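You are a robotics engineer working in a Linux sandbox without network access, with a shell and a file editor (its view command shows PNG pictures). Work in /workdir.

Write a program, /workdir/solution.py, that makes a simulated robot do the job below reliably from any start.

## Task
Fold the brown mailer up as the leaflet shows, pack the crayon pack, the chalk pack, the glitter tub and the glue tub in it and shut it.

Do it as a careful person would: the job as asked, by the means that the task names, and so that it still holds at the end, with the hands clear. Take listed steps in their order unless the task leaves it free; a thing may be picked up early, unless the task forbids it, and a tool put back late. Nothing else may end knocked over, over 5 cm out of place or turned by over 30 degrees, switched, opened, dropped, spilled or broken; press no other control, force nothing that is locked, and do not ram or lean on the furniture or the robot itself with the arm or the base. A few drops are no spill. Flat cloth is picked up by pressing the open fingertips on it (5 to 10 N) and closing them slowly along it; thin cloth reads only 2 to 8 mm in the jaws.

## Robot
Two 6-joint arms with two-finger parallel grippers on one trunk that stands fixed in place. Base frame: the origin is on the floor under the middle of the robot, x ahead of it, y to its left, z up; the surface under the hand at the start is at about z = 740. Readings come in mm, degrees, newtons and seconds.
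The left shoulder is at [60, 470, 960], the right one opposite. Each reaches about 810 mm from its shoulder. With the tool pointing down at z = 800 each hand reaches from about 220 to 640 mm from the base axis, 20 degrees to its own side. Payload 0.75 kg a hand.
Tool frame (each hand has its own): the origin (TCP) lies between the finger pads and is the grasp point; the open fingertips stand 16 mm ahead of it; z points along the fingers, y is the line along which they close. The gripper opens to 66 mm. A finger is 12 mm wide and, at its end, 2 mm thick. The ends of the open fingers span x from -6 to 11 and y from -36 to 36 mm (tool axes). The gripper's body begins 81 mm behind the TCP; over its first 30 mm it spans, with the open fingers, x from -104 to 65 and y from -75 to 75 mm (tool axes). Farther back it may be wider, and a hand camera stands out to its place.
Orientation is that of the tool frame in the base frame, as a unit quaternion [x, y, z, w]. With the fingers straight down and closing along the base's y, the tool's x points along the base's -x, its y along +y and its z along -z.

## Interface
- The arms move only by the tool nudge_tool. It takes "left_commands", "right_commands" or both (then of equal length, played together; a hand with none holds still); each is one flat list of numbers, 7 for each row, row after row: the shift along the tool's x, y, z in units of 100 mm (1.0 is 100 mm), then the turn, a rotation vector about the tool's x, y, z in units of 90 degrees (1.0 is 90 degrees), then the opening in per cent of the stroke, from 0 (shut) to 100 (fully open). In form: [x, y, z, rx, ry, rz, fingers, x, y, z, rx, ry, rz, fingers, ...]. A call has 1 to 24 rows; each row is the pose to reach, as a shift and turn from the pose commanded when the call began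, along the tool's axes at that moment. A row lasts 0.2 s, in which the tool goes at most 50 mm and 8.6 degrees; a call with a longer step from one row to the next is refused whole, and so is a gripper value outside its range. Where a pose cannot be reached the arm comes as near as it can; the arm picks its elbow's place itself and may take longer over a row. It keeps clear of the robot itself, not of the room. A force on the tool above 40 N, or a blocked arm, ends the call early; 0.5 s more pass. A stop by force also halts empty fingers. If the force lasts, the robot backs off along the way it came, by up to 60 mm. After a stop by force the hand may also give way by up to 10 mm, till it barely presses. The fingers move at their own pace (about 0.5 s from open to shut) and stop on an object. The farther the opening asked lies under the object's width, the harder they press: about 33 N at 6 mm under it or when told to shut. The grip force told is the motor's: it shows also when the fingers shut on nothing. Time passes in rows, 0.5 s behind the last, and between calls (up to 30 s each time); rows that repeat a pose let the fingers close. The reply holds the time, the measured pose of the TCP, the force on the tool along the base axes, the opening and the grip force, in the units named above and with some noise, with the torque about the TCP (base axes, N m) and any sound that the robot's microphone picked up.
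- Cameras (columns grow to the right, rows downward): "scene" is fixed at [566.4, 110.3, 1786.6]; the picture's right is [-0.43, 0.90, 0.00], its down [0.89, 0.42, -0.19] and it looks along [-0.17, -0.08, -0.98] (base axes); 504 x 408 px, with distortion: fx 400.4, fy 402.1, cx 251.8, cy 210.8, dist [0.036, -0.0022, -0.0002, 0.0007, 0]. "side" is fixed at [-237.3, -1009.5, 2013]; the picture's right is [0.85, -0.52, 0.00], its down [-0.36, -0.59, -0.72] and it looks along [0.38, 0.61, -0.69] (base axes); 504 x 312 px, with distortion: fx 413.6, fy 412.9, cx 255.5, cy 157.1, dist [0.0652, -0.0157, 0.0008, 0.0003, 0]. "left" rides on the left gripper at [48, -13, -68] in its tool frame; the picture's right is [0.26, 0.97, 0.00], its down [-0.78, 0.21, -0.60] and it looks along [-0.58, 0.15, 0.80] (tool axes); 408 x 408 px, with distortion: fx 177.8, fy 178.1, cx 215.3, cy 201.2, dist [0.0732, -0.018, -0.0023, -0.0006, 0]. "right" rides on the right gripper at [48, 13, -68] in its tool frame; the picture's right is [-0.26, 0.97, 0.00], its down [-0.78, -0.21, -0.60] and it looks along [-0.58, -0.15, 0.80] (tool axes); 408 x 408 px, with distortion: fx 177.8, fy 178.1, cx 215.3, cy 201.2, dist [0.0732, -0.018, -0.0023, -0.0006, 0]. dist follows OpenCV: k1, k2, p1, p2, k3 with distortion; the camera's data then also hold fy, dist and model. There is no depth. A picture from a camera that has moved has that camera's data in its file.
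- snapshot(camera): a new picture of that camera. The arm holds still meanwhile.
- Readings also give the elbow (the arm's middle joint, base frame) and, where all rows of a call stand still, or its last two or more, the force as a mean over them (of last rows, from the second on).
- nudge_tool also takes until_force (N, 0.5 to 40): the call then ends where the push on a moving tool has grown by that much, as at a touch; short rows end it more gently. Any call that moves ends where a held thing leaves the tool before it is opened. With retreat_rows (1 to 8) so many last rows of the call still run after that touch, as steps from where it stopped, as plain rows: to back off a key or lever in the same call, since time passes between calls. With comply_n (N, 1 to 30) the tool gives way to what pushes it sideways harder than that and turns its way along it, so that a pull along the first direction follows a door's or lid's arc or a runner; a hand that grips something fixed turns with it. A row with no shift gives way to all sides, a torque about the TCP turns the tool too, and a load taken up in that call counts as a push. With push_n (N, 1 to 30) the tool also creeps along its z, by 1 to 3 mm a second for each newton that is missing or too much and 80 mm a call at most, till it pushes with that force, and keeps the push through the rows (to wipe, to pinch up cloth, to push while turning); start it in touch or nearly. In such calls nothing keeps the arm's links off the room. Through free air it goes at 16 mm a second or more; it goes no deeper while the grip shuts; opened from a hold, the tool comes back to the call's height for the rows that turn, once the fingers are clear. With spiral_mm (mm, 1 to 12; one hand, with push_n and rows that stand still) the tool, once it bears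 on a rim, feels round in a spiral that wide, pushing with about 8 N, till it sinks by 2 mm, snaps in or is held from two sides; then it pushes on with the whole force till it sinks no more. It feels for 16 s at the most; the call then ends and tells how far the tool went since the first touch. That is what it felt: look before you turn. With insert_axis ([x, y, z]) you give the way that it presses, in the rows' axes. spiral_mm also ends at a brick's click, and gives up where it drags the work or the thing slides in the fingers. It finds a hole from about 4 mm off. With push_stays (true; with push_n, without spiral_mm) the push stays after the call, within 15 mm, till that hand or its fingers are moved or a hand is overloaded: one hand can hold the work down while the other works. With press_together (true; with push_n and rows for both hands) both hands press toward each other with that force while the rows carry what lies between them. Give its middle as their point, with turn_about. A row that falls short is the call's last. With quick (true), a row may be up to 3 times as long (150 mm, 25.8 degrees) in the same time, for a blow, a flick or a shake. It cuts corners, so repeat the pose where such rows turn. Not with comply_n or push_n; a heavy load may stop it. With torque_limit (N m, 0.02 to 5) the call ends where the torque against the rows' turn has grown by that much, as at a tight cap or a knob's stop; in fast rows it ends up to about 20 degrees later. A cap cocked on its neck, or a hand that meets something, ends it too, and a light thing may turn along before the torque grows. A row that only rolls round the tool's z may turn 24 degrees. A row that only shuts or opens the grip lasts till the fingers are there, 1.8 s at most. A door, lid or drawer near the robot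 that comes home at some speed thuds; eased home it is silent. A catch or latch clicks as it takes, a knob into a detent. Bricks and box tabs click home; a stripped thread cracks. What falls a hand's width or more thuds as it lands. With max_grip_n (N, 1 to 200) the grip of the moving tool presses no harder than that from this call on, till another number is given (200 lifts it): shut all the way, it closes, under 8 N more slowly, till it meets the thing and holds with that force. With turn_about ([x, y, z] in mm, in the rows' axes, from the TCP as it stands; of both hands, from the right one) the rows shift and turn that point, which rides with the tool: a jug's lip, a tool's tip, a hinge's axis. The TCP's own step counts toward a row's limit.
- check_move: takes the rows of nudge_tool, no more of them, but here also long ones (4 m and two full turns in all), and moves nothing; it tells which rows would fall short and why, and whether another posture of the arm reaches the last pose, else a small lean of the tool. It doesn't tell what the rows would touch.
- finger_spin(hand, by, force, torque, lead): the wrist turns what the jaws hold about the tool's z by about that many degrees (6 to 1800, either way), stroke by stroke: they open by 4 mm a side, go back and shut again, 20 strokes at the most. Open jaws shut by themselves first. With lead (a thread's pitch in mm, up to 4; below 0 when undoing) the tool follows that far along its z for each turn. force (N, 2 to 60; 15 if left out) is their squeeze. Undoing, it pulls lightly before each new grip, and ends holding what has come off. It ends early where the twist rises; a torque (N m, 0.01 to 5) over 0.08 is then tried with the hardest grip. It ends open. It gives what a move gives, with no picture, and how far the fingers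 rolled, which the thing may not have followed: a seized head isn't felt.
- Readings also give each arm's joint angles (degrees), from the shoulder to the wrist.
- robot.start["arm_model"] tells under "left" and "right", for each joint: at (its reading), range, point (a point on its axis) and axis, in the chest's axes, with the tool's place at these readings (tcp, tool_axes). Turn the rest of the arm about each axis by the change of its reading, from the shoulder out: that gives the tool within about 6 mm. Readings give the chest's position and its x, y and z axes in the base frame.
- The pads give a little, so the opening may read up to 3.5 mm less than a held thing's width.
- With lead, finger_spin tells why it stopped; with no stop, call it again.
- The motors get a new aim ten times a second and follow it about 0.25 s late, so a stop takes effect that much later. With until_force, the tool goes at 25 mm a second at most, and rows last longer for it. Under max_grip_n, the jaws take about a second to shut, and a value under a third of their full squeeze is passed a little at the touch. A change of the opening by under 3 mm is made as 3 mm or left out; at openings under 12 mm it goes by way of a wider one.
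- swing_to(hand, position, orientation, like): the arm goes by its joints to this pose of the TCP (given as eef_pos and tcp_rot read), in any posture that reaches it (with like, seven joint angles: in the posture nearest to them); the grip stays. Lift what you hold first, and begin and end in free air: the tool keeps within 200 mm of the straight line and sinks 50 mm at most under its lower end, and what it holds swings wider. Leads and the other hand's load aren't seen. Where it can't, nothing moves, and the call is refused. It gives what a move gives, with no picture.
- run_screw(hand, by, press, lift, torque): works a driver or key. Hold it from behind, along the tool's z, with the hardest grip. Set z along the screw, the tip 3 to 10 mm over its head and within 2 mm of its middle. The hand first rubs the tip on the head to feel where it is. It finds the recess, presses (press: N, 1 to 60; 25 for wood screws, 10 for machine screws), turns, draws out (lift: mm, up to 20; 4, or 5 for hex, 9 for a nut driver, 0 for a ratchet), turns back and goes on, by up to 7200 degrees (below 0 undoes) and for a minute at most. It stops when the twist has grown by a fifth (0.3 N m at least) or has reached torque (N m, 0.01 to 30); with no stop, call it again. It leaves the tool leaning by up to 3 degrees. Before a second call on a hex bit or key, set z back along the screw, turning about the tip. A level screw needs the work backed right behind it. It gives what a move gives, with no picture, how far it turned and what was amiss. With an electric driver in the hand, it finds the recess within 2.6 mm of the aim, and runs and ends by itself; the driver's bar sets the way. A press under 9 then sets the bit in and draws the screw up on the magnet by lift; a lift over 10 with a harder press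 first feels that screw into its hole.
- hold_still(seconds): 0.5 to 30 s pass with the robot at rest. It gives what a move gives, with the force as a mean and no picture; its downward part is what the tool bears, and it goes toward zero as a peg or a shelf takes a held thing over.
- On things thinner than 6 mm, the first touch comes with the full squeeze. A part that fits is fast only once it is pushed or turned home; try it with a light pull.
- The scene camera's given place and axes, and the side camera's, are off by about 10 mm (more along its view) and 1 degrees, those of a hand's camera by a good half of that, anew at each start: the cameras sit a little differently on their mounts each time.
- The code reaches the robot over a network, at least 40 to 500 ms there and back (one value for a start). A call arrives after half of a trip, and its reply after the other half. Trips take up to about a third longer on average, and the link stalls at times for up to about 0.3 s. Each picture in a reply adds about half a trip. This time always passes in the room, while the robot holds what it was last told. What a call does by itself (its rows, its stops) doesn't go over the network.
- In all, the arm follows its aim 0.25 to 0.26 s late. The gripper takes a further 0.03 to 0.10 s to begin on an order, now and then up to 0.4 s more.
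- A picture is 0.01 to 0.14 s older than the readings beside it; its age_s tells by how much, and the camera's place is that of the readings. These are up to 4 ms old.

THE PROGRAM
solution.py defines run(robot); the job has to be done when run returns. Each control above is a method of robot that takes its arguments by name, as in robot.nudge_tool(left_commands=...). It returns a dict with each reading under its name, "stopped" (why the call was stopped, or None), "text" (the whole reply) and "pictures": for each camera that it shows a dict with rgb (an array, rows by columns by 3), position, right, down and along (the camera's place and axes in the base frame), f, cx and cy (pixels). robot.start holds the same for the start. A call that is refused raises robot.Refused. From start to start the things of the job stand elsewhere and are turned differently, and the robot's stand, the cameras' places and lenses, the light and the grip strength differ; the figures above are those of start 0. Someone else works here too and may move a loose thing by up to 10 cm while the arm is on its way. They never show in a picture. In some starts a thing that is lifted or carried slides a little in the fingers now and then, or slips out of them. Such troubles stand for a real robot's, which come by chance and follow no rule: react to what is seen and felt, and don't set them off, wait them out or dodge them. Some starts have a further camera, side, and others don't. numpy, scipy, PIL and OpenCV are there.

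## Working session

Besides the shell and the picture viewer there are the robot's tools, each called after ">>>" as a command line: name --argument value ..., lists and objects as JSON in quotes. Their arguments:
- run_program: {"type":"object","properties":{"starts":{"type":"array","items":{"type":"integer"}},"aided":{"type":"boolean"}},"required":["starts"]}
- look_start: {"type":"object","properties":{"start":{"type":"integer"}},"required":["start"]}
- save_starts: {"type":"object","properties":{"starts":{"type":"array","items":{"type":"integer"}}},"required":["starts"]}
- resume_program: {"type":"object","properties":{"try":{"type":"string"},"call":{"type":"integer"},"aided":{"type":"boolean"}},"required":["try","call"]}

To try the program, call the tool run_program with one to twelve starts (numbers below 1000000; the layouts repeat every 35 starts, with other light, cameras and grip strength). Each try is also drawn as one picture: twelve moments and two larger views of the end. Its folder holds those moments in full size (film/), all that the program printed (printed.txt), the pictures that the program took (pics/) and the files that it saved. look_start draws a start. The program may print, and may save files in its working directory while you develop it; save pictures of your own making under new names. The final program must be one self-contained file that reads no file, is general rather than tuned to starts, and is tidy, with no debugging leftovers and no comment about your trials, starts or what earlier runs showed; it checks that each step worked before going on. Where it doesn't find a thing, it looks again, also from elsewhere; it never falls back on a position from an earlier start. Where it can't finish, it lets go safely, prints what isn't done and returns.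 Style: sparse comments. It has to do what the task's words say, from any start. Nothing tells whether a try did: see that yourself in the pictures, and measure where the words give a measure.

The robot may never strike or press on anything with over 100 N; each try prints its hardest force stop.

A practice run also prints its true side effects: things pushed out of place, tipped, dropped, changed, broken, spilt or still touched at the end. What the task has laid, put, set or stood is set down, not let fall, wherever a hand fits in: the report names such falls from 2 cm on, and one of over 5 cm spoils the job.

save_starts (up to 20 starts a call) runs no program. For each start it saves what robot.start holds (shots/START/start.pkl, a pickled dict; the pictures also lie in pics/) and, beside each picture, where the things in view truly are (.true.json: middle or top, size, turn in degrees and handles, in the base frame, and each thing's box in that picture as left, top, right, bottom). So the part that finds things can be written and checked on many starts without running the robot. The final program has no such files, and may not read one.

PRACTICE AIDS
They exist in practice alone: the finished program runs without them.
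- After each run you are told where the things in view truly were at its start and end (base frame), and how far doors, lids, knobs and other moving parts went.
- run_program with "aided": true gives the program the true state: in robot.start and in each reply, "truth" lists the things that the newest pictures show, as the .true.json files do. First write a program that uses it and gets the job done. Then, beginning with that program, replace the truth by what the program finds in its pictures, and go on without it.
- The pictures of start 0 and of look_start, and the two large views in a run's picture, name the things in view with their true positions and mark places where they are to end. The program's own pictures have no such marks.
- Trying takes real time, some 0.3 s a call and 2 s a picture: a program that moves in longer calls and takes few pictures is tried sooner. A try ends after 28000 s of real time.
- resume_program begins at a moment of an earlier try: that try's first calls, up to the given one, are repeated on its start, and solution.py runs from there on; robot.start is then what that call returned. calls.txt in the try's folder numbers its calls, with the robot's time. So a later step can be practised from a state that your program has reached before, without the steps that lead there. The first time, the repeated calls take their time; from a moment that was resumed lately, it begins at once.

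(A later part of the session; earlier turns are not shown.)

```bash
cd /workdir; ls; wc -l src/*.py; cat src/core.py
```

```text
dq.py
exp.py
lay.py
lib0.py
mont.py
old
pics
rect.py
runs
shots
solution.py
src
start0
t2.py
tmp
view.py
  283 src/core.py
  342 src/see.py
  625 total
"""Fold a roll-end mailer, pack four things from the tray into it and shut it.

Lengths are in mm and angles in degrees. The mailer's frame has u to its right,
v from its front wall toward the lid and w up.
"""
import cv2
import numpy as np
from scipy.ndimage import map_coordinates
from scipy.spatial.transform import Rotation

TABLE = 740.0
UP = np.array([0.0, 0.0, 1.0])
DOWN = np.diag([-1.0, 1.0, -1.0])
UPPER_ARM, FOREARM, HAND = 305.9, 300.0, 199.7
JOINT_LOW = np.array([-170, -100, 8, -170, 6, -171])
JOINT_HIGH = np.array([170, 68.5, 174, 170, 124, 171])
FRICTION_LAG = np.array([0.1, 0.62, 0.4, 0.1, 0.1, 0.1])


class Failed(Exception):
    pass


# ---------------------------------------------------------------- geometry

def unit(v):
    v = np.asarray(v, float)
    return v / np.linalg.norm(v)


def sin(a):
    return np.sin(np.radians(a))


def cos(a):
    return np.cos(np.radians(a))


def heading(v):
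    return np.degrees(np.arctan2(v[1], v[0]))


def wrap(a, period=360):
    return (a + period / 2) % period - period / 2


def spin(vector):
    return cv2.Rodrigues(np.radians(np.asarray(vector, float)))[0]


def rot(axis, angle):
    return spin(unit(axis) * angle)


def turn_between(a, b):
    return Rotation.from_matrix(b @ a.T).as_rotvec(degrees=True)


def tool_axes(along, closing):
    z = unit(along)
    x = unit(np.cross(closing, z))
    return np.column_stack([x, np.cross(z, x), z])


def fingertip(side=0, width=0.0):
    """The end of one finger's pad (side +-1), or the point between both, in the tool frame."""
    return np.array([4.3, side * width / 2, 16.0])


def put(local, point, axes):
    """The tool pose that brings a point of the tool frame to a point of the room."""
    return np.asarray(point, float) - axes @ local, axes


# ---------------------------------------------------------------- arms

class Arm:
    """One arm. Poses are true ones: the calibration and the joints' lag are allowed for here."""

    def __init__(self, name, reply):
        self.name = name
        self.sign = -1 if name == "left" else 1
        self.shoulder = np.array([60.0, -470.0 * self.sign, 960.0])
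        self.cal = np.zeros(12)
        self.mount = np.zeros(6)
        self.lag = np.column_stack([FRICTION_LAG, np.zeros(6)])
        self.lag_cov = np.array([np.diag([0.25 * b, 0.3]) ** 2 for b in FRICTION_LAG])
        self.drag = np.zeros(6)
        self.opening = 100.0
        self.read(reply)
        self.restart()

    def read(self, reply):
        get = lambda key: np.array(reply[f"{self.name}_{key}"], float)
        self.q = get("joint angles")[[0, 1, 3, 4, 5, 6]]
        self.reading = get("eef_pos"), Rotation.from_quat(get("tcp_rot")).as_matrix()
        self.force = get("wrist_force")
        self.width = float(get("grip_width"))
        self.squeeze = float(get("grip_force"))

    def restart(self):
        self.sent, self.aim = self.reading, self.pose
        self.drag[:] = 0
        self.lag[:, 1] = 0
        self.lag_cov[:, 1, 1] += 0.25

    @property
    def pose(self):
        return self.correct(self.q, *self.reading, self.cal)

    def tip(self, side=0):
        p, axes = self.pose
        return p + axes @ fingertip(side, self.width)

    def forward(self, q):
        out = np.array([cos(q[0]), self.sign * sin(q[0]), 0])
        upper = out * sin(q[1] + 11.3) + UP * cos(q[1] + 11.3)
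        fore = out * sin(q[1] + q[2]) + UP * cos(q[1] + q[2])
        pitch = spin(self.sign * fore * q[3]) @ [-out[1], out[0], 0]
        z = spin(pitch * q[4]) @ fore
        y = spin(self.sign * z * q[5]) @ pitch
        return self.shoulder + UPPER_ARM * upper + FOREARM * fore + HAND * z, tool_axes(z, y)

    def inverse(self, p, axes):
        z = axes[:, 2]
        d = p - HAND * z - self.shoulder
        span = np.linalg.norm(d)
        if not 60 < span < 603:
            return None
        corner = lambda a, b: np.degrees(np.arccos((a * a + span * span - b * b) / (2 * a * span)))
        swept = lambda a, b, about: np.degrees(np.arctan2(np.cross(a, b) @ about, a @ b))
        out = unit([d[0], d[1], 0])
        slope = np.degrees(np.arccos(d[2] / span))
        upper, lower = slope - corner(UPPER_ARM, FOREARM) - 11.3, slope + corner(FOREARM, UPPER_ARM)
        fore = out * sin(lower) + UP * cos(lower)
        pitch = unit(np.cross(fore, z))
        return np.array([self.sign * heading(d), upper, lower - upper,
                         swept(np.cross(UP, out), pitch, self.sign * fore), swept(fore, z, pitch),
                         swept(pitch, axes[:, 1], self.sign * z)])

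    def correct(self, q, p, axes, cal):
        """Where a frame on the hand truly is, given where the motors read it."""
        (p0, a0), (p1, a1), base = self.forward(q), self.forward(q + cal[:6]), spin(cal[9:])
        change = a1 @ a0.T
        return self.shoulder + cal[6:9] + base @ (p1 + change @ (p - p0) - self.shoulder), base @ change @ axes

    def solve(self, p, axes, margin=0):
        base = spin(-self.cal[9:])
        q = self.inverse(self.shoulder + base @ (p - self.shoulder - self.cal[6:9]), base @ axes)
        if q is None:
            return None
        q -= self.cal[:6]
        return q if np.all((q > JOINT_LOW + margin) & (q < JOINT_HIGH - margin)) else None

    def commands(self, rows):
        """The poses to command, each led by the joints' friction lag, so that the hand follows the rows."""
        last, drag, out = self.solve(*self.aim, margin=-5), self.drag, []
        for p, axes, opening in rows:
            q = self.solve(p, axes, margin=-1.5)
            if q is None:
                raise Failed(f"the {self.name} hand cannot reach {np.round(p)}")
            if last is not None:
                drag = np.clip(drag + (q - last) / 0.15, -1, 1)
            last = q
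            out.append((*self.forward(q + self.lag[:, 0] * drag - self.lag[:, 1]), opening, drag))
        return out

    def learn_lag(self, travel):
        sent, reached = self.inverse(*self.sent), self.inverse(*self.reading)
        if sent is None or reached is None or np.abs(reached - sent).max() > 3:
            return
        for j, error in enumerate(reached - sent):
            cov, h = self.lag_cov[j], np.array([-self.drag[j], 1.0])
            cov[1, 1] += (0.05 + min(0.3, 0.0015 * travel)) ** 2
            gain = cov @ h / (h @ cov @ h + 0.1 ** 2)
            self.lag[j] += gain * (error - h @ self.lag[j])
            cov -= np.outer(gain, h @ cov)

    def polar(self, p, axes):
        d = p - HAND * axes[:, 2] - self.shoulder
        local = rot(UP, -heading(d)) @ axes
        across = np.cross(-UP, local[:, 2])
        size = max(np.linalg.norm(across), 1e-9)
        lean = across / size * np.degrees(np.arctan2(size, -local[2, 2]))
        twist = heading((spin(-lean) @ local @ DOWN)[:, 0])
        return np.array([heading(d), np.hypot(d[0], d[1]), p[2], lean[0], lean[1], twist])

    def unpolar(self, c):
        axes = rot(UP, c[0]) @ spin([c[3], c[4], 0]) @ rot(UP, c[5]) @ DOWN
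        rise, radius = c[2] - HAND * axes[2, 2] - self.shoulder[2], c[1]
        while True:
            p = self.shoulder + rot(UP, c[0]) @ [radius, 0, rise] + HAND * axes[:, 2]
            if radius < c[1] - 60 or self.solve(p, axes) is not None:
                return p, axes
            radius -= 3

    def route(self, goal, height=0, opening=None):
        """Waypoints up to a height, round the shoulder and down to the goal."""
        start, end = self.polar(*self.aim), self.polar(*goal)
        above = [np.r_[c[:2], max(c[2], height), c[3:]] for c in (start, end)]
        way = []
        for a, b in ((start, above[0]), above, (above[1], end)):
            shift = np.linalg.norm(self.unpolar(b)[0] - self.unpolar(a)[0])
            swing = abs(b[0] + b[5] - a[0] - a[5]) + np.linalg.norm(b[3:5] - a[3:5])
            n = int(np.ceil(max(shift / 36, swing / 7) - 0.01))
            way += [(*self.unpolar(a + (b - a) * i / n), opening) for i in range(1, n + 1)]
        return way[:-1] + [(*goal, opening)]


def subdivide(start, way, step, turn):
    p, axes, opening = start
    rows = []
    for p1, axes1, *grip in way:
        opening = grip[0] if grip and grip[0] is not None else opening
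        swing = turn_between(axes, axes1)
        n = max(1, int(np.ceil(max(np.linalg.norm(p1 - p) / step, np.linalg.norm(swing) / turn))))
        rows += [(p + (p1 - p) * i / n, spin(swing * i / n) @ axes, opening) for i in range(1, n + 1)]
        p, axes = p1, axes1
    return rows


class Rig:
    def __init__(self, robot):
        self.robot = robot
        self.left, self.right = Arm("left", robot.start), Arm("right", robot.start)
        self.arms = self.left, self.right

    def nudge(self, **arguments):
        reply = self.robot.nudge_tool(**arguments)
        for arm in self.arms:
            arm.read(reply)
        return reply

    def snapshot(self, camera):
        return self.robot.snapshot(camera=camera)["pictures"][camera]

    def move(self, ways, step=42, turn=8, hold=1, free=False, **options):
        """Play waypoints (position, axes[, opening]) for one arm or both. Returns False on a force stop."""
        rows = {arm: subdivide((*arm.aim, arm.opening), way, step, turn) for arm, way in ways.items()}
        orders = {arm: self.within_limits(arm, rows[arm]) for arm in rows}
        count = max(map(len, orders.values())) + hold
        for order in orders.values():
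            order += order[-1:] * (count - len(order))
        origin = {arm: arm.aim[0] for arm in rows}
        size = int(np.ceil(count / np.ceil(count / 24)))
        for first in range(0, count, size):
            batch = {arm: order[first:first + size] for arm, order in orders.items()}
            reply = self.nudge(**{f"{arm.name}_commands": self.encode(arm, batch[arm]) for arm in batch}, **options)
            for arm, order in batch.items():
                arm.sent, arm.opening, arm.drag, arm.aim = order[-1][:2], *order[-1][2:]
            if reply["stopped"] or "approached as far as" in reply["text"]:
                for arm in batch:
                    arm.restart()
                return False
        if free:
            for arm in rows:
                arm.learn_lag(np.linalg.norm(arm.aim[0] - origin[arm]))
        return True

    @staticmethod
    def within_limits(arm, rows):
        last, out = (*arm.sent, arm.opening), []
        for row, (p, axes, opening, drag) in zip(rows, arm.commands(rows)):
            out += [(*piece, drag, row[:2]) for piece in subdivide(last, [(p, axes, opening)], 49, 8.5)]
            last = p, axes, opening
        return out

    @staticmethod
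    def encode(arm, order):
        p0, axes0 = arm.sent
        return [float(x) for p, axes, opening, *_ in order
                for x in (*axes0.T @ (p - p0) / 100, *axes0.T @ turn_between(axes0, axes) / 90, opening)]

    def travel(self, goals, height=0, opening=None):
        ways = {arm: arm.route(goal, height, opening) for arm, goal in goals.items()}
        if not self.move(ways, hold=3, free=True):
            raise Failed("a hand was stopped on its way")

    def shift(self, arm, by, opening=None, **options):
        return self.move({arm: [(arm.aim[0] + by, arm.aim[1], opening)]}, **options)

    def grip(self, arm, opening, rows=4, **options):
        return self.move({arm: [(*arm.aim, opening)]}, hold=rows, **options)
```

```bash
cd /workdir; cat src/see.py; cat t2.py
```

```text
# ---------------------------------------------------------------- the mailer's shape

def mirrored(half):
    return half + [(-u, v) for u, v in half[::-1]]


def cut_panels():
    """name: (parent, a point on the crease, the flat panel's way out from it, convex outline)"""
    tuck = [(86.3, 244.3), (86.3, 279), (81, 292.5), (67, 298.7)]
    panels = {
        "floor": (None, (0, 0), (0, 1), mirrored([(103.3, -62.5), (103.3, 62.5)])),
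        "front": ("floor", (0, -61.5), (0, -1), mirrored([(100, -124), (100, -61.5)])),
        "back": ("floor", (0, 61.5), (0, 1), mirrored([(100, 61.5), (100, 124.6)])),
        "lid": ("back", (0, 124.6), (0, 1), mirrored([(92, 124.6), (92, 244.3)])),
        "tuck": ("lid", (0, 244.3), (0, 1), mirrored(tuck)),
    }
    ear = [(100, 65), (155.5, 65), (155.5, 106), (131, 119.7), (100, 122)]
    wing = [(92, 126.5), (103, 130), (115, 136.5), (133, 158), (144.3, 178), (144.3, 217.3), (92, 235.3)]
    for s in (1, -1):
        for name, parent, u, outline in (
                ("outer", "floor", 103.3, [(103.3, -62.7), (166.3, -62.7), (166.3, 62.7), (103.3, 62.7)]),
                ("top", ("outer", s), 166.3, [(166.3, -58.5), (173.1, -58.4), (173.1, 58.4), (166.3, 58.5)]),
                ("inner", ("top", s), 173.1, [(173.1, -58.4), (232.3, -55.8), (232.3, 55.8), (173.1, 58.4)]),
                ("front ear", "front", 100, [(a, -b) for a, b in ear[::-1]]),
                ("back ear", "back", 100, ear),
                ("wing", "lid", 92, wing)):
            panels[name, s] = parent, (s * u, 0), (s, 0), [(s * a, b) for a, b in outline[::s]]
    return panels


PANELS = cut_panels()
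NAMES = list(PANELS)
HALF_THICK = 1.5


def panel_sides(outline):
    a = np.array(outline, float)
    along = np.roll(a, -1, 0) - a
    length = np.linalg.norm(along, axis=1)
    along /= length[:, None]
    return a, along, np.column_stack([along[:, 1], -along[:, 0]]), length


SIDES = [panel_sides(PANELS[name][3]) for name in NAMES]


def edge_samples(spacing=6):
    """Rows of panel, u, v, outward u, outward v, and whether the edge is a slot's."""
    rows = []
    for index, (name, sides) in enumerate(zip(NAMES, SIDES)):
        for corner, along, out, length in zip(*sides):
            n = int((length - 3) / spacing)
            for t in (np.arange(n) + 0.5) / max(n, 1) * (length - 3) + 1.5:
                u, v = corner + along * t
                notch = name == "front" and abs(u) < 13 and v < -120
                tab = abs(u) > 232 and 20 < abs(v) < 46
                if not notch and not tab:
                    rows.append((index, u, v, *out, 0))
    rows += [(0, s * u, t * v, s * d, 0, 1) for s in (1, -1) for t in (1, -1)
             for u, d in ((92.7, 1), (97.3, -1)) for v in (24, 30, 36, 42)]
    return np.array(rows)


SAMPLES = edge_samples()


class Mailer:
    def __init__(self, x, y, yaw, angles=None):
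        self.x, self.y, self.yaw = x, y, yaw
        self.angles = dict(angles or dict.fromkeys(NAMES, 0.0))
        self.axes = rot(UP, yaw)
        self.u, self.v = self.axes[:, 0], self.axes[:, 1]

    def __call__(self, u, v, w=0.0):
        return np.array([self.x, self.y, TABLE]) + self.axes @ [u, v, w]

    def local(self, point):
        return (np.asarray(point) - self(0, 0)) @ self.axes

    def changed(self, delta, hinges=()):
        angles = dict(self.angles)
        for name, change in zip(hinges, delta[3:]):
            angles[name] += change
        return Mailer(self.x + delta[0], self.y + delta[1], self.yaw + delta[2], angles)

    def frames(self):
        """For each panel, the turn and shift from the flat blank's (u, v, 0) to the room."""
        out = {None: (self.axes, self(0, 0, HALF_THICK))}
        for name, (parent, (u, v), (du, dv), _) in PANELS.items():
            axes, origin = out[parent]
            fold, pivot = spin(np.array([dv, -du, 0]) * self.angles[name]), np.array([u, v, 0.0])
            out[name] = axes @ fold, origin + axes @ (pivot - fold @ pivot)
        return np.array([out[n][0] for n in NAMES]), np.array([out[n][1] for n in NAMES])

    def point(self, name, u, v, w=0.0):
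        axes, origins = self.frames()
        return origins[NAMES.index(name)] + axes[NAMES.index(name)] @ [u, v, w]

    def hits(self, eye, points):
        """How far along each ray (1 at its point) each panel is met; inf where it is missed."""
        out = []
        for axes, origin, (corner, _, normal, _) in zip(*self.frames(), SIDES):
            start, ray = (eye - origin) @ axes, (points - eye) @ axes
            t = -start[2] / np.where(np.abs(ray[:, 2]) < 1e-6, 1e-6, ray[:, 2])
            spot = start[:2] + t[:, None] * ray[:, :2]
            inside = (spot @ normal.T - (corner * normal).sum(1) < 0.5).all(1)
            out.append(np.where(inside & (t > 0), t, np.inf))
        return np.array(out).T


# ---------------------------------------------------------------- pictures

def sample(image, pixels):
    return map_coordinates(image, [pixels[..., 1], pixels[..., 0]], order=1, mode="nearest")


def dot(a, b):
    return (a * b).sum(-1)


class View:
    def __init__(self, picture, arm=None):
        self.picture, self.arm, self.rgb = picture, arm, picture["rgb"]
        self.given = np.array(picture["position"]), np.column_stack([picture[k] for k in ("right", "down", "along")])
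        if arm:
            self.q, self.tool = arm.q.copy(), arm.reading
        smooth = cv2.GaussianBlur(self.rgb.astype(np.float32), (0, 0), 0.7)
        self.warmth = np.log((smooth[..., 0] + 8) / (smooth[..., 2] + 8))
        self.light = smooth.mean(2)
        self.pose = self.given

    def placed(self, mount, cal=None):
        """The camera's true pose, for an error of its mount and a calibration of its arm."""
        p, axes = self.given
        if not self.arm:
            return p + mount[:3], spin(mount[3:]) @ axes
        tool = self.tool[1]
        return self.arm.correct(self.q, p + tool @ mount[:3], spin(tool @ mount[3:]) @ axes, cal)

    def project(self, points, pose=None):
        p, axes = pose or self.pose
        local = (points - p) @ axes
        depth = np.maximum(local[..., 2], 1e-3)
        x, y = np.clip(local[..., 0] / depth, -2, 2), np.clip(local[..., 1] / depth, -2, 2)
        c = self.picture
        k1, k2, p1, p2 = c.get("dist", np.zeros(4))[:4]
        r2 = np.minimum(x * x + y * y, 3.5)
        k = 1 + k1 * r2 + k2 * r2 * r2
        return np.stack([c["f"] * (x * k + 2 * p1 * x * y + p2 * (r2 + 2 * x * x)) + c["cx"],
                         c.get("fy", c["f"]) * (y * k + 2 * p2 * x * y + p1 * (r2 + 2 * y * y)) + c["cy"]], -1)

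    def holds(self, pixels, border=3):
        return ((pixels > border) & (pixels < np.array(self.rgb.shape[1::-1]) - 1 - border)).all(-1)

    def from_above(self, image, corner, size, scale, height):
        """An image resampled on a level plane; rows run along x and columns along y."""
        x, y = np.meshgrid(*(c + scale * np.arange(n) for c, n in zip(corner, size)), indexing="ij")
        pixels = self.project(np.stack([x, y, np.full_like(x, height)], -1)).astype(np.float32)
        return cv2.remap(image, pixels[..., 0], pixels[..., 1], cv2.INTER_LINEAR)

    def card_or_table(self):
        """+1 for card, -1 for the bare table and 0 for anything dark."""
        bright = self.light > 0.38 * np.percentile(self.light, 90)
        counts, edges = np.histogram(self.warmth[bright], 24, (-0.35, 0.25))
        table = edges[np.convolve(counts, [1, 2, 1], "same").argmax()]
        return (np.clip((self.warmth - table - 0.27) / 0.12, -1, 1) * bright).astype(np.float32)


def peaks(strength, offsets, floor):
    """For each row, the place of the highest peak to a fraction of a step, and whether it counts."""
    rows, best = np.arange(len(strength)), strength.argmax(1)
    top = strength[rows, best]
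    near = (best[:, None] + np.arange(-3, 4)).clip(0, len(offsets) - 1)
    weight = np.maximum(strength[rows[:, None], near] - 0.5 * top[:, None], 0) + 1e-9
    return dot(weight, offsets[near]) / weight.sum(1), (top > floor) & (best > 0) & (best < len(offsets) - 1)


def image_normals(view, pose, points, tangents):
    pixels = view.project(points, pose)
    along = view.project(points + 0.2 * tangents, pose) - pixels
    return pixels, along[:, ::-1] * [-1, 1] / (np.linalg.norm(along, axis=1, keepdims=True) + 1e-9)


class Outline:
    """The card's edges against the table or the room, as found near where a view should show them."""

    def __init__(self, view, mailer, reach):
        eye = view.pose[0]
        index = SAMPLES[:, 0].astype(int)
        axes, origins = (a[index] for a in mailer.frames())
        local = np.column_stack([SAMPLES[:, 1:3], np.zeros(len(index))])
        middle = origins + np.einsum("nij,nj->ni", axes, local)
        out, face = np.einsum("nij,nj->ni", axes[:, :, :2], SAMPLES[:, 3:5]), axes[:, :, 2]
        tangent, distance = np.cross(face, out), np.linalg.norm(middle - eye, axis=1)
        across = np.cross(tangent, middle - eye)
        across *= (np.sign(dot(across, out)) / np.linalg.norm(across, axis=1))[:, None]
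        local[:, 2] = np.where(dot(across, face) > 0, 1, -1) * np.where(dot(face, eye - middle) * dot(across, face) > 0, 1.5, 0.8)
        points = middle + face * local[:, 2:]
        pixels, normals = image_normals(view, view.pose, points, tangent)
        normals *= np.sign(dot(normals, view.project(points + across) - pixels))[:, None]
        beside = mailer.hits(eye, points + across * (0.8 + 2.5 * distance / view.picture["f"])[:, None])
        slot = SAMPLES[:, 5] > 0
        beside[slot, 0] = np.inf
        self.expected = (np.isinf(beside).all(1) & view.holds(pixels) & (dot(across, out) > 0.12)
                         & ~(slot & (distance > 2 * view.picture["f"])))
        offsets = np.arange(-reach - 3, reach + 3.1, 0.5)
        line = pixels[self.expected, None] + normals[self.expected, None] * offsets[:, None]
        warmth, light = sample(view.warmth, line), sample(view.light, line)
        clear = (light[:, 12:] > np.maximum(0.7 * light[:, :-12], 40)) & (warmth[:, :-12] - warmth[:, 12:] > 0.16)
        strength = (warmth[:, 4:-8] - warmth[:, 8:-4]) * cv2.dilate(clear.astype(np.uint8), np.ones((1, 5)))
        found, good = peaks(strength * (1 - 0.3 * (offsets[6:-6] / reach) ** 2), offsets[6:-6], 0.08)
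        keep = np.flatnonzero(self.expected)[good]
        self.view, self.index, self.local, self.normals = view, index[keep], local[keep], normals[keep]
        self.pixels = pixels[keep] + self.normals * found[good, None]

    def misfit(self, frames, pose):
        points = frames[1][self.index] + np.einsum("nij,nj->ni", frames[0][self.index], self.local)
        return dot(self.view.project(points, pose) - self.pixels, self.normals)


def adjust(misfit, x, spread, scale, rounds=3, noise=0.7):
    """Robust least squares with a prior about zero. Returns the parameters and their deviations."""
    for _ in range(rounds):
        error = misfit(x)
        slope = np.column_stack([(misfit(x + 0.02 * e) - error) / 0.02 for e in np.eye(len(x))])
        weight = 1 / (1 + (error / scale) ** 2) / noise ** 2
        normal = slope.T @ (slope * weight[:, None]) + np.diag(spread ** -2.0)
        x = x - np.linalg.solve(normal, slope.T @ (weight * error) + x / spread ** 2)
    return x, np.sqrt(np.diag(np.linalg.inv(normal)))


def match_blank(view, yaws, middle, reach, scale=4.0):
    """The flat blank's best place in a view, and the share of its pattern that agrees."""
    half = 100
    steps = half + int(reach / scale)
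    corner = np.array(middle[:2]) - steps * scale
    seen = view.from_above(view.card_or_table(), corner, (2 * steps + 1,) * 2, scale, TABLE + 3)
    best = -1, None
    for yaw in yaws:
        shape = np.zeros((2 * half + 1,) * 2, np.uint8)
        for corners, *_ in SIDES:
            spots = corners @ rot(UP, yaw)[:2, :2].T / scale + half
            cv2.fillConvexPoly(shape, np.round(spots[:, ::-1] * 16).astype(np.int32), 1, shift=4)
        ring = np.ones((11, 11))
        pattern = cv2.erode(shape, ring) * -0.6 + 2.0 * shape - cv2.dilate(shape, ring)
        score = cv2.matchTemplate(seen, pattern.astype(np.float32), cv2.TM_CCORR) / np.abs(pattern).sum()
        i, j = np.unravel_index(score.argmax(), score.shape)
        if score[i, j] > best[0]:
            best = score[i, j], Mailer(*(corner + scale * (np.array([i, j]) + half)), yaw)
    return best[::-1]


def finger_edges(width):
    """Points and directions along the fingers' outlines, in the tool frame."""
    points, tangents = [], []
    for a, b, n in (((16.5, 17.9, -20), (9.7, 3.2, 13.8), 14), ((7.5, 0.05, 16.3), (1, 0.05, 15.8), 5),
                    ((-1.66, 0.34, 12.95), (-23, 6.3, -45), 16)):
        points.append(np.linspace(a, b, n) + [0, width / 2, 0])
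        tangents.append(np.tile(unit(np.subtract(b, a)), (n, 1)))
    points, tangents = np.vstack(points), np.vstack(tangents)
    return np.vstack([points, points * [1, -1, 1]]), np.vstack([tangents, tangents * [-1, 1, -1]])


def find_mount(views, width):
    """How a hand camera sits on its gripper, from the open fingers in its pictures."""
    view, light = views[0], np.mean([v.light for v in views], 0)
    (p, axes), (eye, look) = view.tool, view.given
    pose = lambda m: (axes.T @ (eye - p) + m[:3], spin(m[3:]) @ axes.T @ look)
    points, tangents = finger_edges(width)
    normals = image_normals(view, pose(np.zeros(6)), points, tangents)[1]
    shifts = np.stack(np.meshgrid(*[np.arange(-20, 20.1, 2)] * 3), -1).reshape(-1, 1, 3)
    pixels = view.project(points - shifts, pose(np.zeros(6)))
    contrast = np.clip(sample(light, pixels + 3 * normals) - sample(light, pixels - 3 * normals), -50, 50)
    inside = view.holds(pixels)
    mount = np.r_[shifts[(dot(contrast, inside) / (inside.sum(1) + 15)).argmax(), 0], 0, 0, 0]
    for reach in (10, 6, 3):
        pixels, normals = image_normals(view, pose(mount), points, tangents)
        offsets = np.arange(-reach - 1, reach + 1.1, 0.5)
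        profile = sample(light, pixels[:, None] + normals[:, None] * offsets[:, None])
        found, good = peaks(profile[:, 4:] - profile[:, :-4], offsets[2:-2], 12)
        good &= view.holds(pixels)
        misfit = lambda m: (dot(view.project(points, pose(m)) - pixels, normals) - found)[good]
        mount = adjust(misfit, mount, np.array([7, 7, 7, 0.5, 0.5, 0.5]), reach / 4, noise=0.4)[0]
    if (np.abs(misfit(mount)) < 1).sum() < 35:
        raise Failed("a hand camera does not show its fingers")
    return mount


ARM_SPREAD = np.array([1, 1, 1, 2.5, 2.5, 3.5, 4, 4, 2, 0.4, 0.4, 0.1])
SCENE_SPREAD = np.array([10, 10, 15, 1, 1, 1.0])


def calibrate(arms, scene, views, blank):
    """Fit both arms' errors, the scene camera's and the blank's place to pictures of the flat blank."""
    for arm in arms:
        arm.mount = find_mount([v for v in views if v.arm is arm], arm.width)
    mounts = {arm: arm.mount for arm in arms}
    spread = np.r_[40, 40, 5, SCENE_SPREAD, np.tile(np.r_[ARM_SPREAD, 0.3, 0.3, 0.3, 0.3, 0.3, 0.3], 2)]
    part = {arm: slice(9 + 18 * i, 27 + 18 * i) for i, arm in enumerate(arms)}

    def placed(view, x):
        if not view.arm:
            return view.placed(x[3:9])
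        return view.placed(mounts[view.arm] + x[part[view.arm]][12:], x[part[view.arm]][:12])

    def misfit(x):
        frames = blank.changed(x).frames()
        return np.concatenate([o.misfit(frames, placed(o.view, x)) for o in outlines])

    x, outlines = np.zeros(len(spread)), []
    for view in [scene] + views:
        view.pose = placed(view, x)
        outlines.append(lock_on(view, blank.changed(x)))
        x = adjust(misfit, x, spread, 6 if len(outlines) < 7 else 3, rounds=2)[0]
    for reach in (5, 3):
        for view in [scene] + views:
            view.pose = placed(view, x)
        outlines = [Outline(view, blank.changed(x), reach) for view in [scene] + views]
        x = adjust(misfit, x, spread, 0.7)[0]
    frames = blank.changed(x).frames()
    for arm in arms:
        agree = [(np.abs(o.misfit(frames, placed(o.view, x))) < 1).sum() for o in outlines if o.view.arm is arm]
        if sum(n > 40 for n in agree) < 3:
            raise Failed(f"the {arm.name} hand's pictures do not agree on the blank")
        arm.cal, arm.mount = x[part[arm]][:12], mounts[arm] + x[part[arm]][12:]
    return x[3:9], blank.changed(x)


def lock_on(view, blank):
    """The flat blank's edges in a view whose pose is only roughly known."""
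    found = match_blank(view, blank.yaw + np.arange(-9, 10, 3), blank(0, 0), 60)[0]
    back = blank.axes @ found.axes.T
    p, axes = blank(0, 0) + back @ (view.pose[0] - found(0, 0)), back @ view.pose[1]
    pose = lambda m: (p + m[:3], spin(m[3:]) @ axes)
    m, frames = np.zeros(6), blank.frames()
    for reach in (10, 7, 5, 3):
        view.pose = pose(m)
        outline = Outline(view, blank, reach)
        m = adjust(lambda m: outline.misfit(frames, pose(m)), m, np.array([10, 10, 10, 2.5, 2.5, 2.5]), reach / 4)[0]
    return outline
import pickle,time
exec(open('src/core.py').read()+open('src/see.py').read())
np.set_printoptions(precision=2,suppress=True,linewidth=170)
for s,tr in {0:(378,123,-67),18:(313,92,-65),31:(300,162,-91)}.items():
    st=pickle.load(open(f'shots/{s}/start.pkl','rb')); arms=[Arm(n,st) for n in('left','right')]
    log=pickle.load(open(f'runs/018_start{s}/log.pkl','rb')); t0=time.time()
    scene=View([e for e in log if e.get('cam')=='scene'][0]['pic'])
    blank,sc=match_blank(scene,np.arange(-180,180,4),(350,150),400); print(blank.x,blank.y,blank.yaw,sc,time.time()-t0)
    V={}
    for a in arms:
        V[a]=[]
        for e in [e for e in log if e.get('cam')==a.name][:-3]:
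            a.q=e[a.name][5][[0,1,3,4,5,6]]; a.reading=e[a.name][3:5]; V[a].append(View(e['pic'],a))
    views=[v for pair in zip(V[arms[0]][:5],V[arms[1]][:5]) for v in pair]
    m,blank=calibrate(arms,scene,views,blank); print(m,blank.x,blank.y,blank.yaw,tr,time.time()-t0)
    for a in arms:
        print(a.cal,a.mount); out=[]
        for v in V[a][6:]:
            v.pose=v.placed(a.mount,a.cal); x=np.zeros(3)
            for r in(6,3):
                o=Outline(v,blank.changed(x),r); x,sd=adjust(lambda x:o.misfit(blank.changed(x).frames(),v.pose),x,np.array([5,5,2.]),1)
            c=blank.local(v.pose[0]); c[2]=0
            out.append(np.linalg.norm(blank.changed(x)(*c)-blank(*c)))
        print('  held-out err',np.array(out))
```

```bash
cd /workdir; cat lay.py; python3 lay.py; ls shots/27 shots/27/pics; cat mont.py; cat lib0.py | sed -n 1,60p
```

```text
import json,glob,numpy as np
for s in range(35):
    T={}
    for f in glob.glob(f'shots/{s}/pics/*.true.json'):
        for t in json.load(open(f))['things']: T[t['name']]=t
    m=T['brown mailer']; it=[T[k]['centre'] for k in T if 'pack' in k or 'tub' in k]
    c=np.mean(it,0)
    print(s,m['centre'][:2],m['yaw'],'items',c[:2].round(),len(it),'d %.0f'%np.hypot(*(c-m['centre'])[:2]),'dR %.0f dL %.0f'%(np.hypot(m['centre'][0]-60,m['centre'][1]+470),np.hypot(m['centre'][0]-60,m['centre'][1]-470)),[k for k in T if 'mailer' not in k and 'pack' not in k and 'tub' not in k], len(glob.glob(f'shots/{s}/pics/*side.png')))
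0 [378.0, 123.0] -67.0 items [ 429. -238.] 4 d 364 dR 673 dL 471 [] 1
1 [294.0, 220.0] -62.0 items [ 434. -202.] 4 d 445 dR 729 dL 342 ['goods tray'] 1
2 [355.0, 142.0] -74.0 items [ 362. -249.] 4 d 391 dR 679 dL 441 ['goods tray'] 1
3 [391.0, 211.0] -72.0 items [ 468. -191.] 4 d 410 dR 757 dL 420 ['goods tray'] 1
4 [337.0, 275.0] -126.0 items [ 373. -164.] 4 d 441 dR 795 dL 339 ['goods tray'] 1
5 [356.0, 182.0] -81.0 items [ 477. -202.] 4 d 402 dR 716 dL 413 [] 1
6 [333.0, 185.0] -99.0 items [ 429. -265.] 4 d 460 dR 710 dL 395 ['goods tray'] 1
7 [277.0, 274.0] -114.0 items [ 436. -211.] 4 d 510 dR 775 dL 292 ['goods tray'] 1
8 [274.0, 266.0] -103.0 items [ 419. -244.] 4 d 530 dR 766 dL 296 ['goods tray'] 1
9 [344.0, 161.0] -79.0 items [ 444. -330.] 4 d 501 dR 692 dL 420 ['goods tray'] 1
10 [368.0, 163.0] -66.0 items [ 387. -227.] 4 d 390 dR 704 dL 435 ['goods tray'] 1
11 [356.0, 166.0] -122.0 items [ 402. -196.] 4 d 365 dR 702 dL 424 ['goods tray'] 1
12 [314.0, 208.0] -123.0 items [ 390. -205.] 4 d 420 dR 724 dL 365 ['goods tray'] 1
13 [335.0, 274.0] -110.0 items [ 414. -166.] 4 d 447 dR 793 dL 338 ['goods tray'] 1
14 [325.0, 285.0] -119.0 items [403. -74.] 4 d 367 dR 800 dL 323 ['goods tray'] 1
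15 [364.0, 224.0] -80.0 items [ 358. -178.] 4 d 402 dR 758 dL 391 ['goods tray'] 1
16 [397.0, 229.0] -85.0 items [ 492. -294.] 4 d 531 dR 776 dL 414 ['goods tray'] 1
17 [316.0, 326.0] -83.0 items [425. -65.] 4 d 406 dR 836 dL 294 ['goods tray'] 1
18 [313.0, 92.0] -65.0 items [ 382. -258.] 4 d 357 dR 616 dL 455 ['goods tray'] 1
19 [290.0, 219.0] -70.0 items [ 343. -189.] 4 d 411 dR 726 dL 340 ['goods tray'] 1
20 [344.0, 191.0] -101.0 items [ 490. -228.] 4 d 444 dR 719 dL 398 ['goods tray'] 1
21 [274.0, 177.0] -88.0 items [ 350. -230.] 4 d 415 dR 681 dL 363 ['goods tray'] 1
22 [280.0, 172.0] -105.0 items [ 376. -299.] 4 d 480 dR 679 dL 370 ['goods tray'] 1
23 [362.0, 224.0] -64.0 items [ 414. -131.] 4 d 359 dR 757 dL 390 ['goods tray'] 1
24 [271.0, 293.0] -60.0 items [ 328. -206.] 4 d 502 dR 792 dL 275 ['goods tray'] 1
25 [368.0, 217.0] -60.0 items [ 533. -301.] 4 d 543 dR 753 dL 399 ['goods tray'] 1
26 [401.0, 285.0] -60.0 items [349. -98.] 4 d 387 dR 828 dL 388 ['goods tray'] 1
27 [369.0, 146.0] -89.0 items [ 516. -264.] 4 d 435 dR 689 dL 448 [] 1
28 [299.0, 178.0] -120.0 items [ 394. -302.] 4 d 489 dR 691 dL 377 ['goods tray'] 1
29 [269.0, 27.0] -110.0 items [ 382. -301.] 4 d 347 dR 539 dL 490 [] 1
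30 [339.0, 220.0] -111.0 items [ 395. -244.] 4 d 467 dR 744 dL 375 ['goods tray'] 1
31 [300.0, 162.0] -91.0 items [ 380. -170.] 4 d 342 dR 676 dL 390 [] 1
32 [420.0, 266.0] -73.0 items [ 496. -142.] 4 d 415 dR 819 dL 414 ['goods tray'] 1
33 [349.0, 378.0] -96.0 items [458. -56.] 4 d 448 dR 896 dL 303 ['goods tray'] 1
34 [304.0, 197.0] -112.0 items [ 352. -303.] 4 d 502 dR 710 dL 366 ['goods tray'] 1
shots/27:
pics
start.pkl

shots/27/pics:
000_left.json
000_left.png
000_left.true.json
000_right.json
000_right.png
000_right.true.json
000_scene.json
000_scene.png
000_scene.true.json
000_side.json
000_side.png
000_side.true.json
import sys,glob,cv2,numpy as np,os
# mont.py run first last [scale] [cols] [camfilter]
a=sys.argv; run=sorted(glob.glob('runs/*'))[-1] if a[1]=='-' else glob.glob(f'runs/{a[1]}*')[0]
lo,hi=int(a[2]),int(a[3]); sc=float(a[4]) if len(a)>4 else 1; cols=int(a[5]) if len(a)>5 else 4; flt=a[6].split(',') if len(a)>6 else None
ims=[]
for f in sorted(glob.glob(run+'/pics/*.png'),key=lambda f:int(os.path.basename(f).split('_')[0])):
    b=os.path.basename(f); n=int(b.split('_')[0])
    if lo<=n<=hi and (not flt or b[:-4].split('_')[1] in flt):
        i=cv2.imread(f); i=(255*(i/255.)**0.75).astype(np.uint8)
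        c=np.zeros((408,504 if not flt or 'scene' in flt or 'side' in flt else 408,3),np.uint8); c[:i.shape[0],:i.shape[1]]=i
        c=cv2.resize(c,None,fx=sc,fy=sc,interpolation=cv2.INTER_CUBIC); cv2.putText(c,b[:-4],(3,16),0,0.55,(0,255,255),2); ims.append(c)
while len(ims)%cols: ims.append(ims[0]*0)
cv2.imwrite('tmp/a.png',np.vstack([np.hstack(ims[i:i+cols]) for i in range(0,len(ims),cols)]))
import numpy as np, time, cv2, pickle
from scipy.spatial.transform import Rotation as Rot, Slerp
np.set_printoptions(precision=1,suppress=True,linewidth=150)
Z=np.array([0,0,1.])
def unit(v):
    v=np.asarray(v,float); return v/np.linalg.norm(v)
def rot(axis,deg): return Rot.from_rotvec(unit(axis)*np.radians(deg)).as_matrix()
def frame(z,y=None,x=None):
    z=unit(z)
    if y is not None:
        x=unit(np.cross(y,z)); y=np.cross(z,x)
    else:
        y=unit(np.cross(z,x)); x=np.cross(y,z)
    return np.column_stack([x,y,z])
def angle(Ra,Rb): return np.degrees(Rot.from_matrix(Ra.T@Rb).magnitude())
class Hand:
    def __init__(s,name,r):
        s.name=name; s.read(r); s.p=s.mp.copy(); s.R=s.mR.copy(); s.g=100 if s.w>64 else s.w/0.66
    def read(s,r):
        n=s.name
        if n+'_eef_pos' not in r: return
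        s.mp=np.array(r[n+'_eef_pos'],float); s.mR=Rot.from_quat(r[n+'_tcp_rot']).as_matrix()
        s.f=np.array(r.get(n+'_mean force',r[n+'_wrist_force'])); s.w=r[n+'_grip_width']; s.q=np.array(r[n+'_joint angles']); s.gf=r[n+'_grip_force']
class Bot:
    def __init__(s,robot):
        s.robot=robot; s.L=Hand('left',robot.start); s.R=Hand('right',robot.start); s.last=robot.start; s.n=0; s.log=[]
        s.truth={t['name']:t for t in robot.start.get('truth',[])}
    def take(s,r):
        s.n+=1
        s.last=r; s.L.read(r); s.R.read(r)
        for t in r.get('truth',[]): s.truth[t['name']]=t
        if r.get('stopped'): print('STOP',s.n,r['stopped'][:110])
        for line in r['text'].split('\n'):
            if not line.startswith(('clock','left_','right_','chest','left joints','right joints','taken','stopped in','stops so far','every row')): print('  TXT',s.n,line[:260])
        return r
    def rows(s,h,way,step,turn):
        out=[]; p,R,g=h.p,h.R,h.g
        for w in way:
            p1=p if w[0] is None else np.asarray(w[0],float); R1=R if w[1] is None else w[1]
            g1=g if len(w)<3 or w[2] is None else w[2]
            n=max(1,int(np.ceil(max(np.linalg.norm(p1-p)/step,angle(R,R1)/turn))))
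            rv=Rot.from_matrix(R.T@R1).as_rotvec()
            for i in range(1,n+1):
                out.append((p+(p1-p)*i/n,R@Rot.from_rotvec(rv*i/n).as_matrix(),g1))
            p,R,g=p1,R1,g1
        return out
    def move(s,plan,step=30,turn=7,hold=0,**kw):
        rows={h:s.rows(h,w,step,turn) for h,w in plan.items()}
        n=max(len(v) for v in rows.values())+hold
        for v in rows.values(): v+= [v[-1]]*(n-len(v))
        for i in range(0,n,24):
            args={}
            for h,v in rows.items():
                flat=[]
                for p,R,g in v[i:i+24]:
                    flat+=list(h.R.T@(p-h.p)/100)+list(Rot.from_matrix(h.R.T@R).as_rotvec()/(np.pi/2))+[g]
                args[h.name+'_commands']=[float(x) for x in flat]
            r=s.take(s.robot.nudge_tool(**args,**kw))
            for h,v in rows.items():
                h.p,h.R,h.g=v[min(i+24,n)-1]
```

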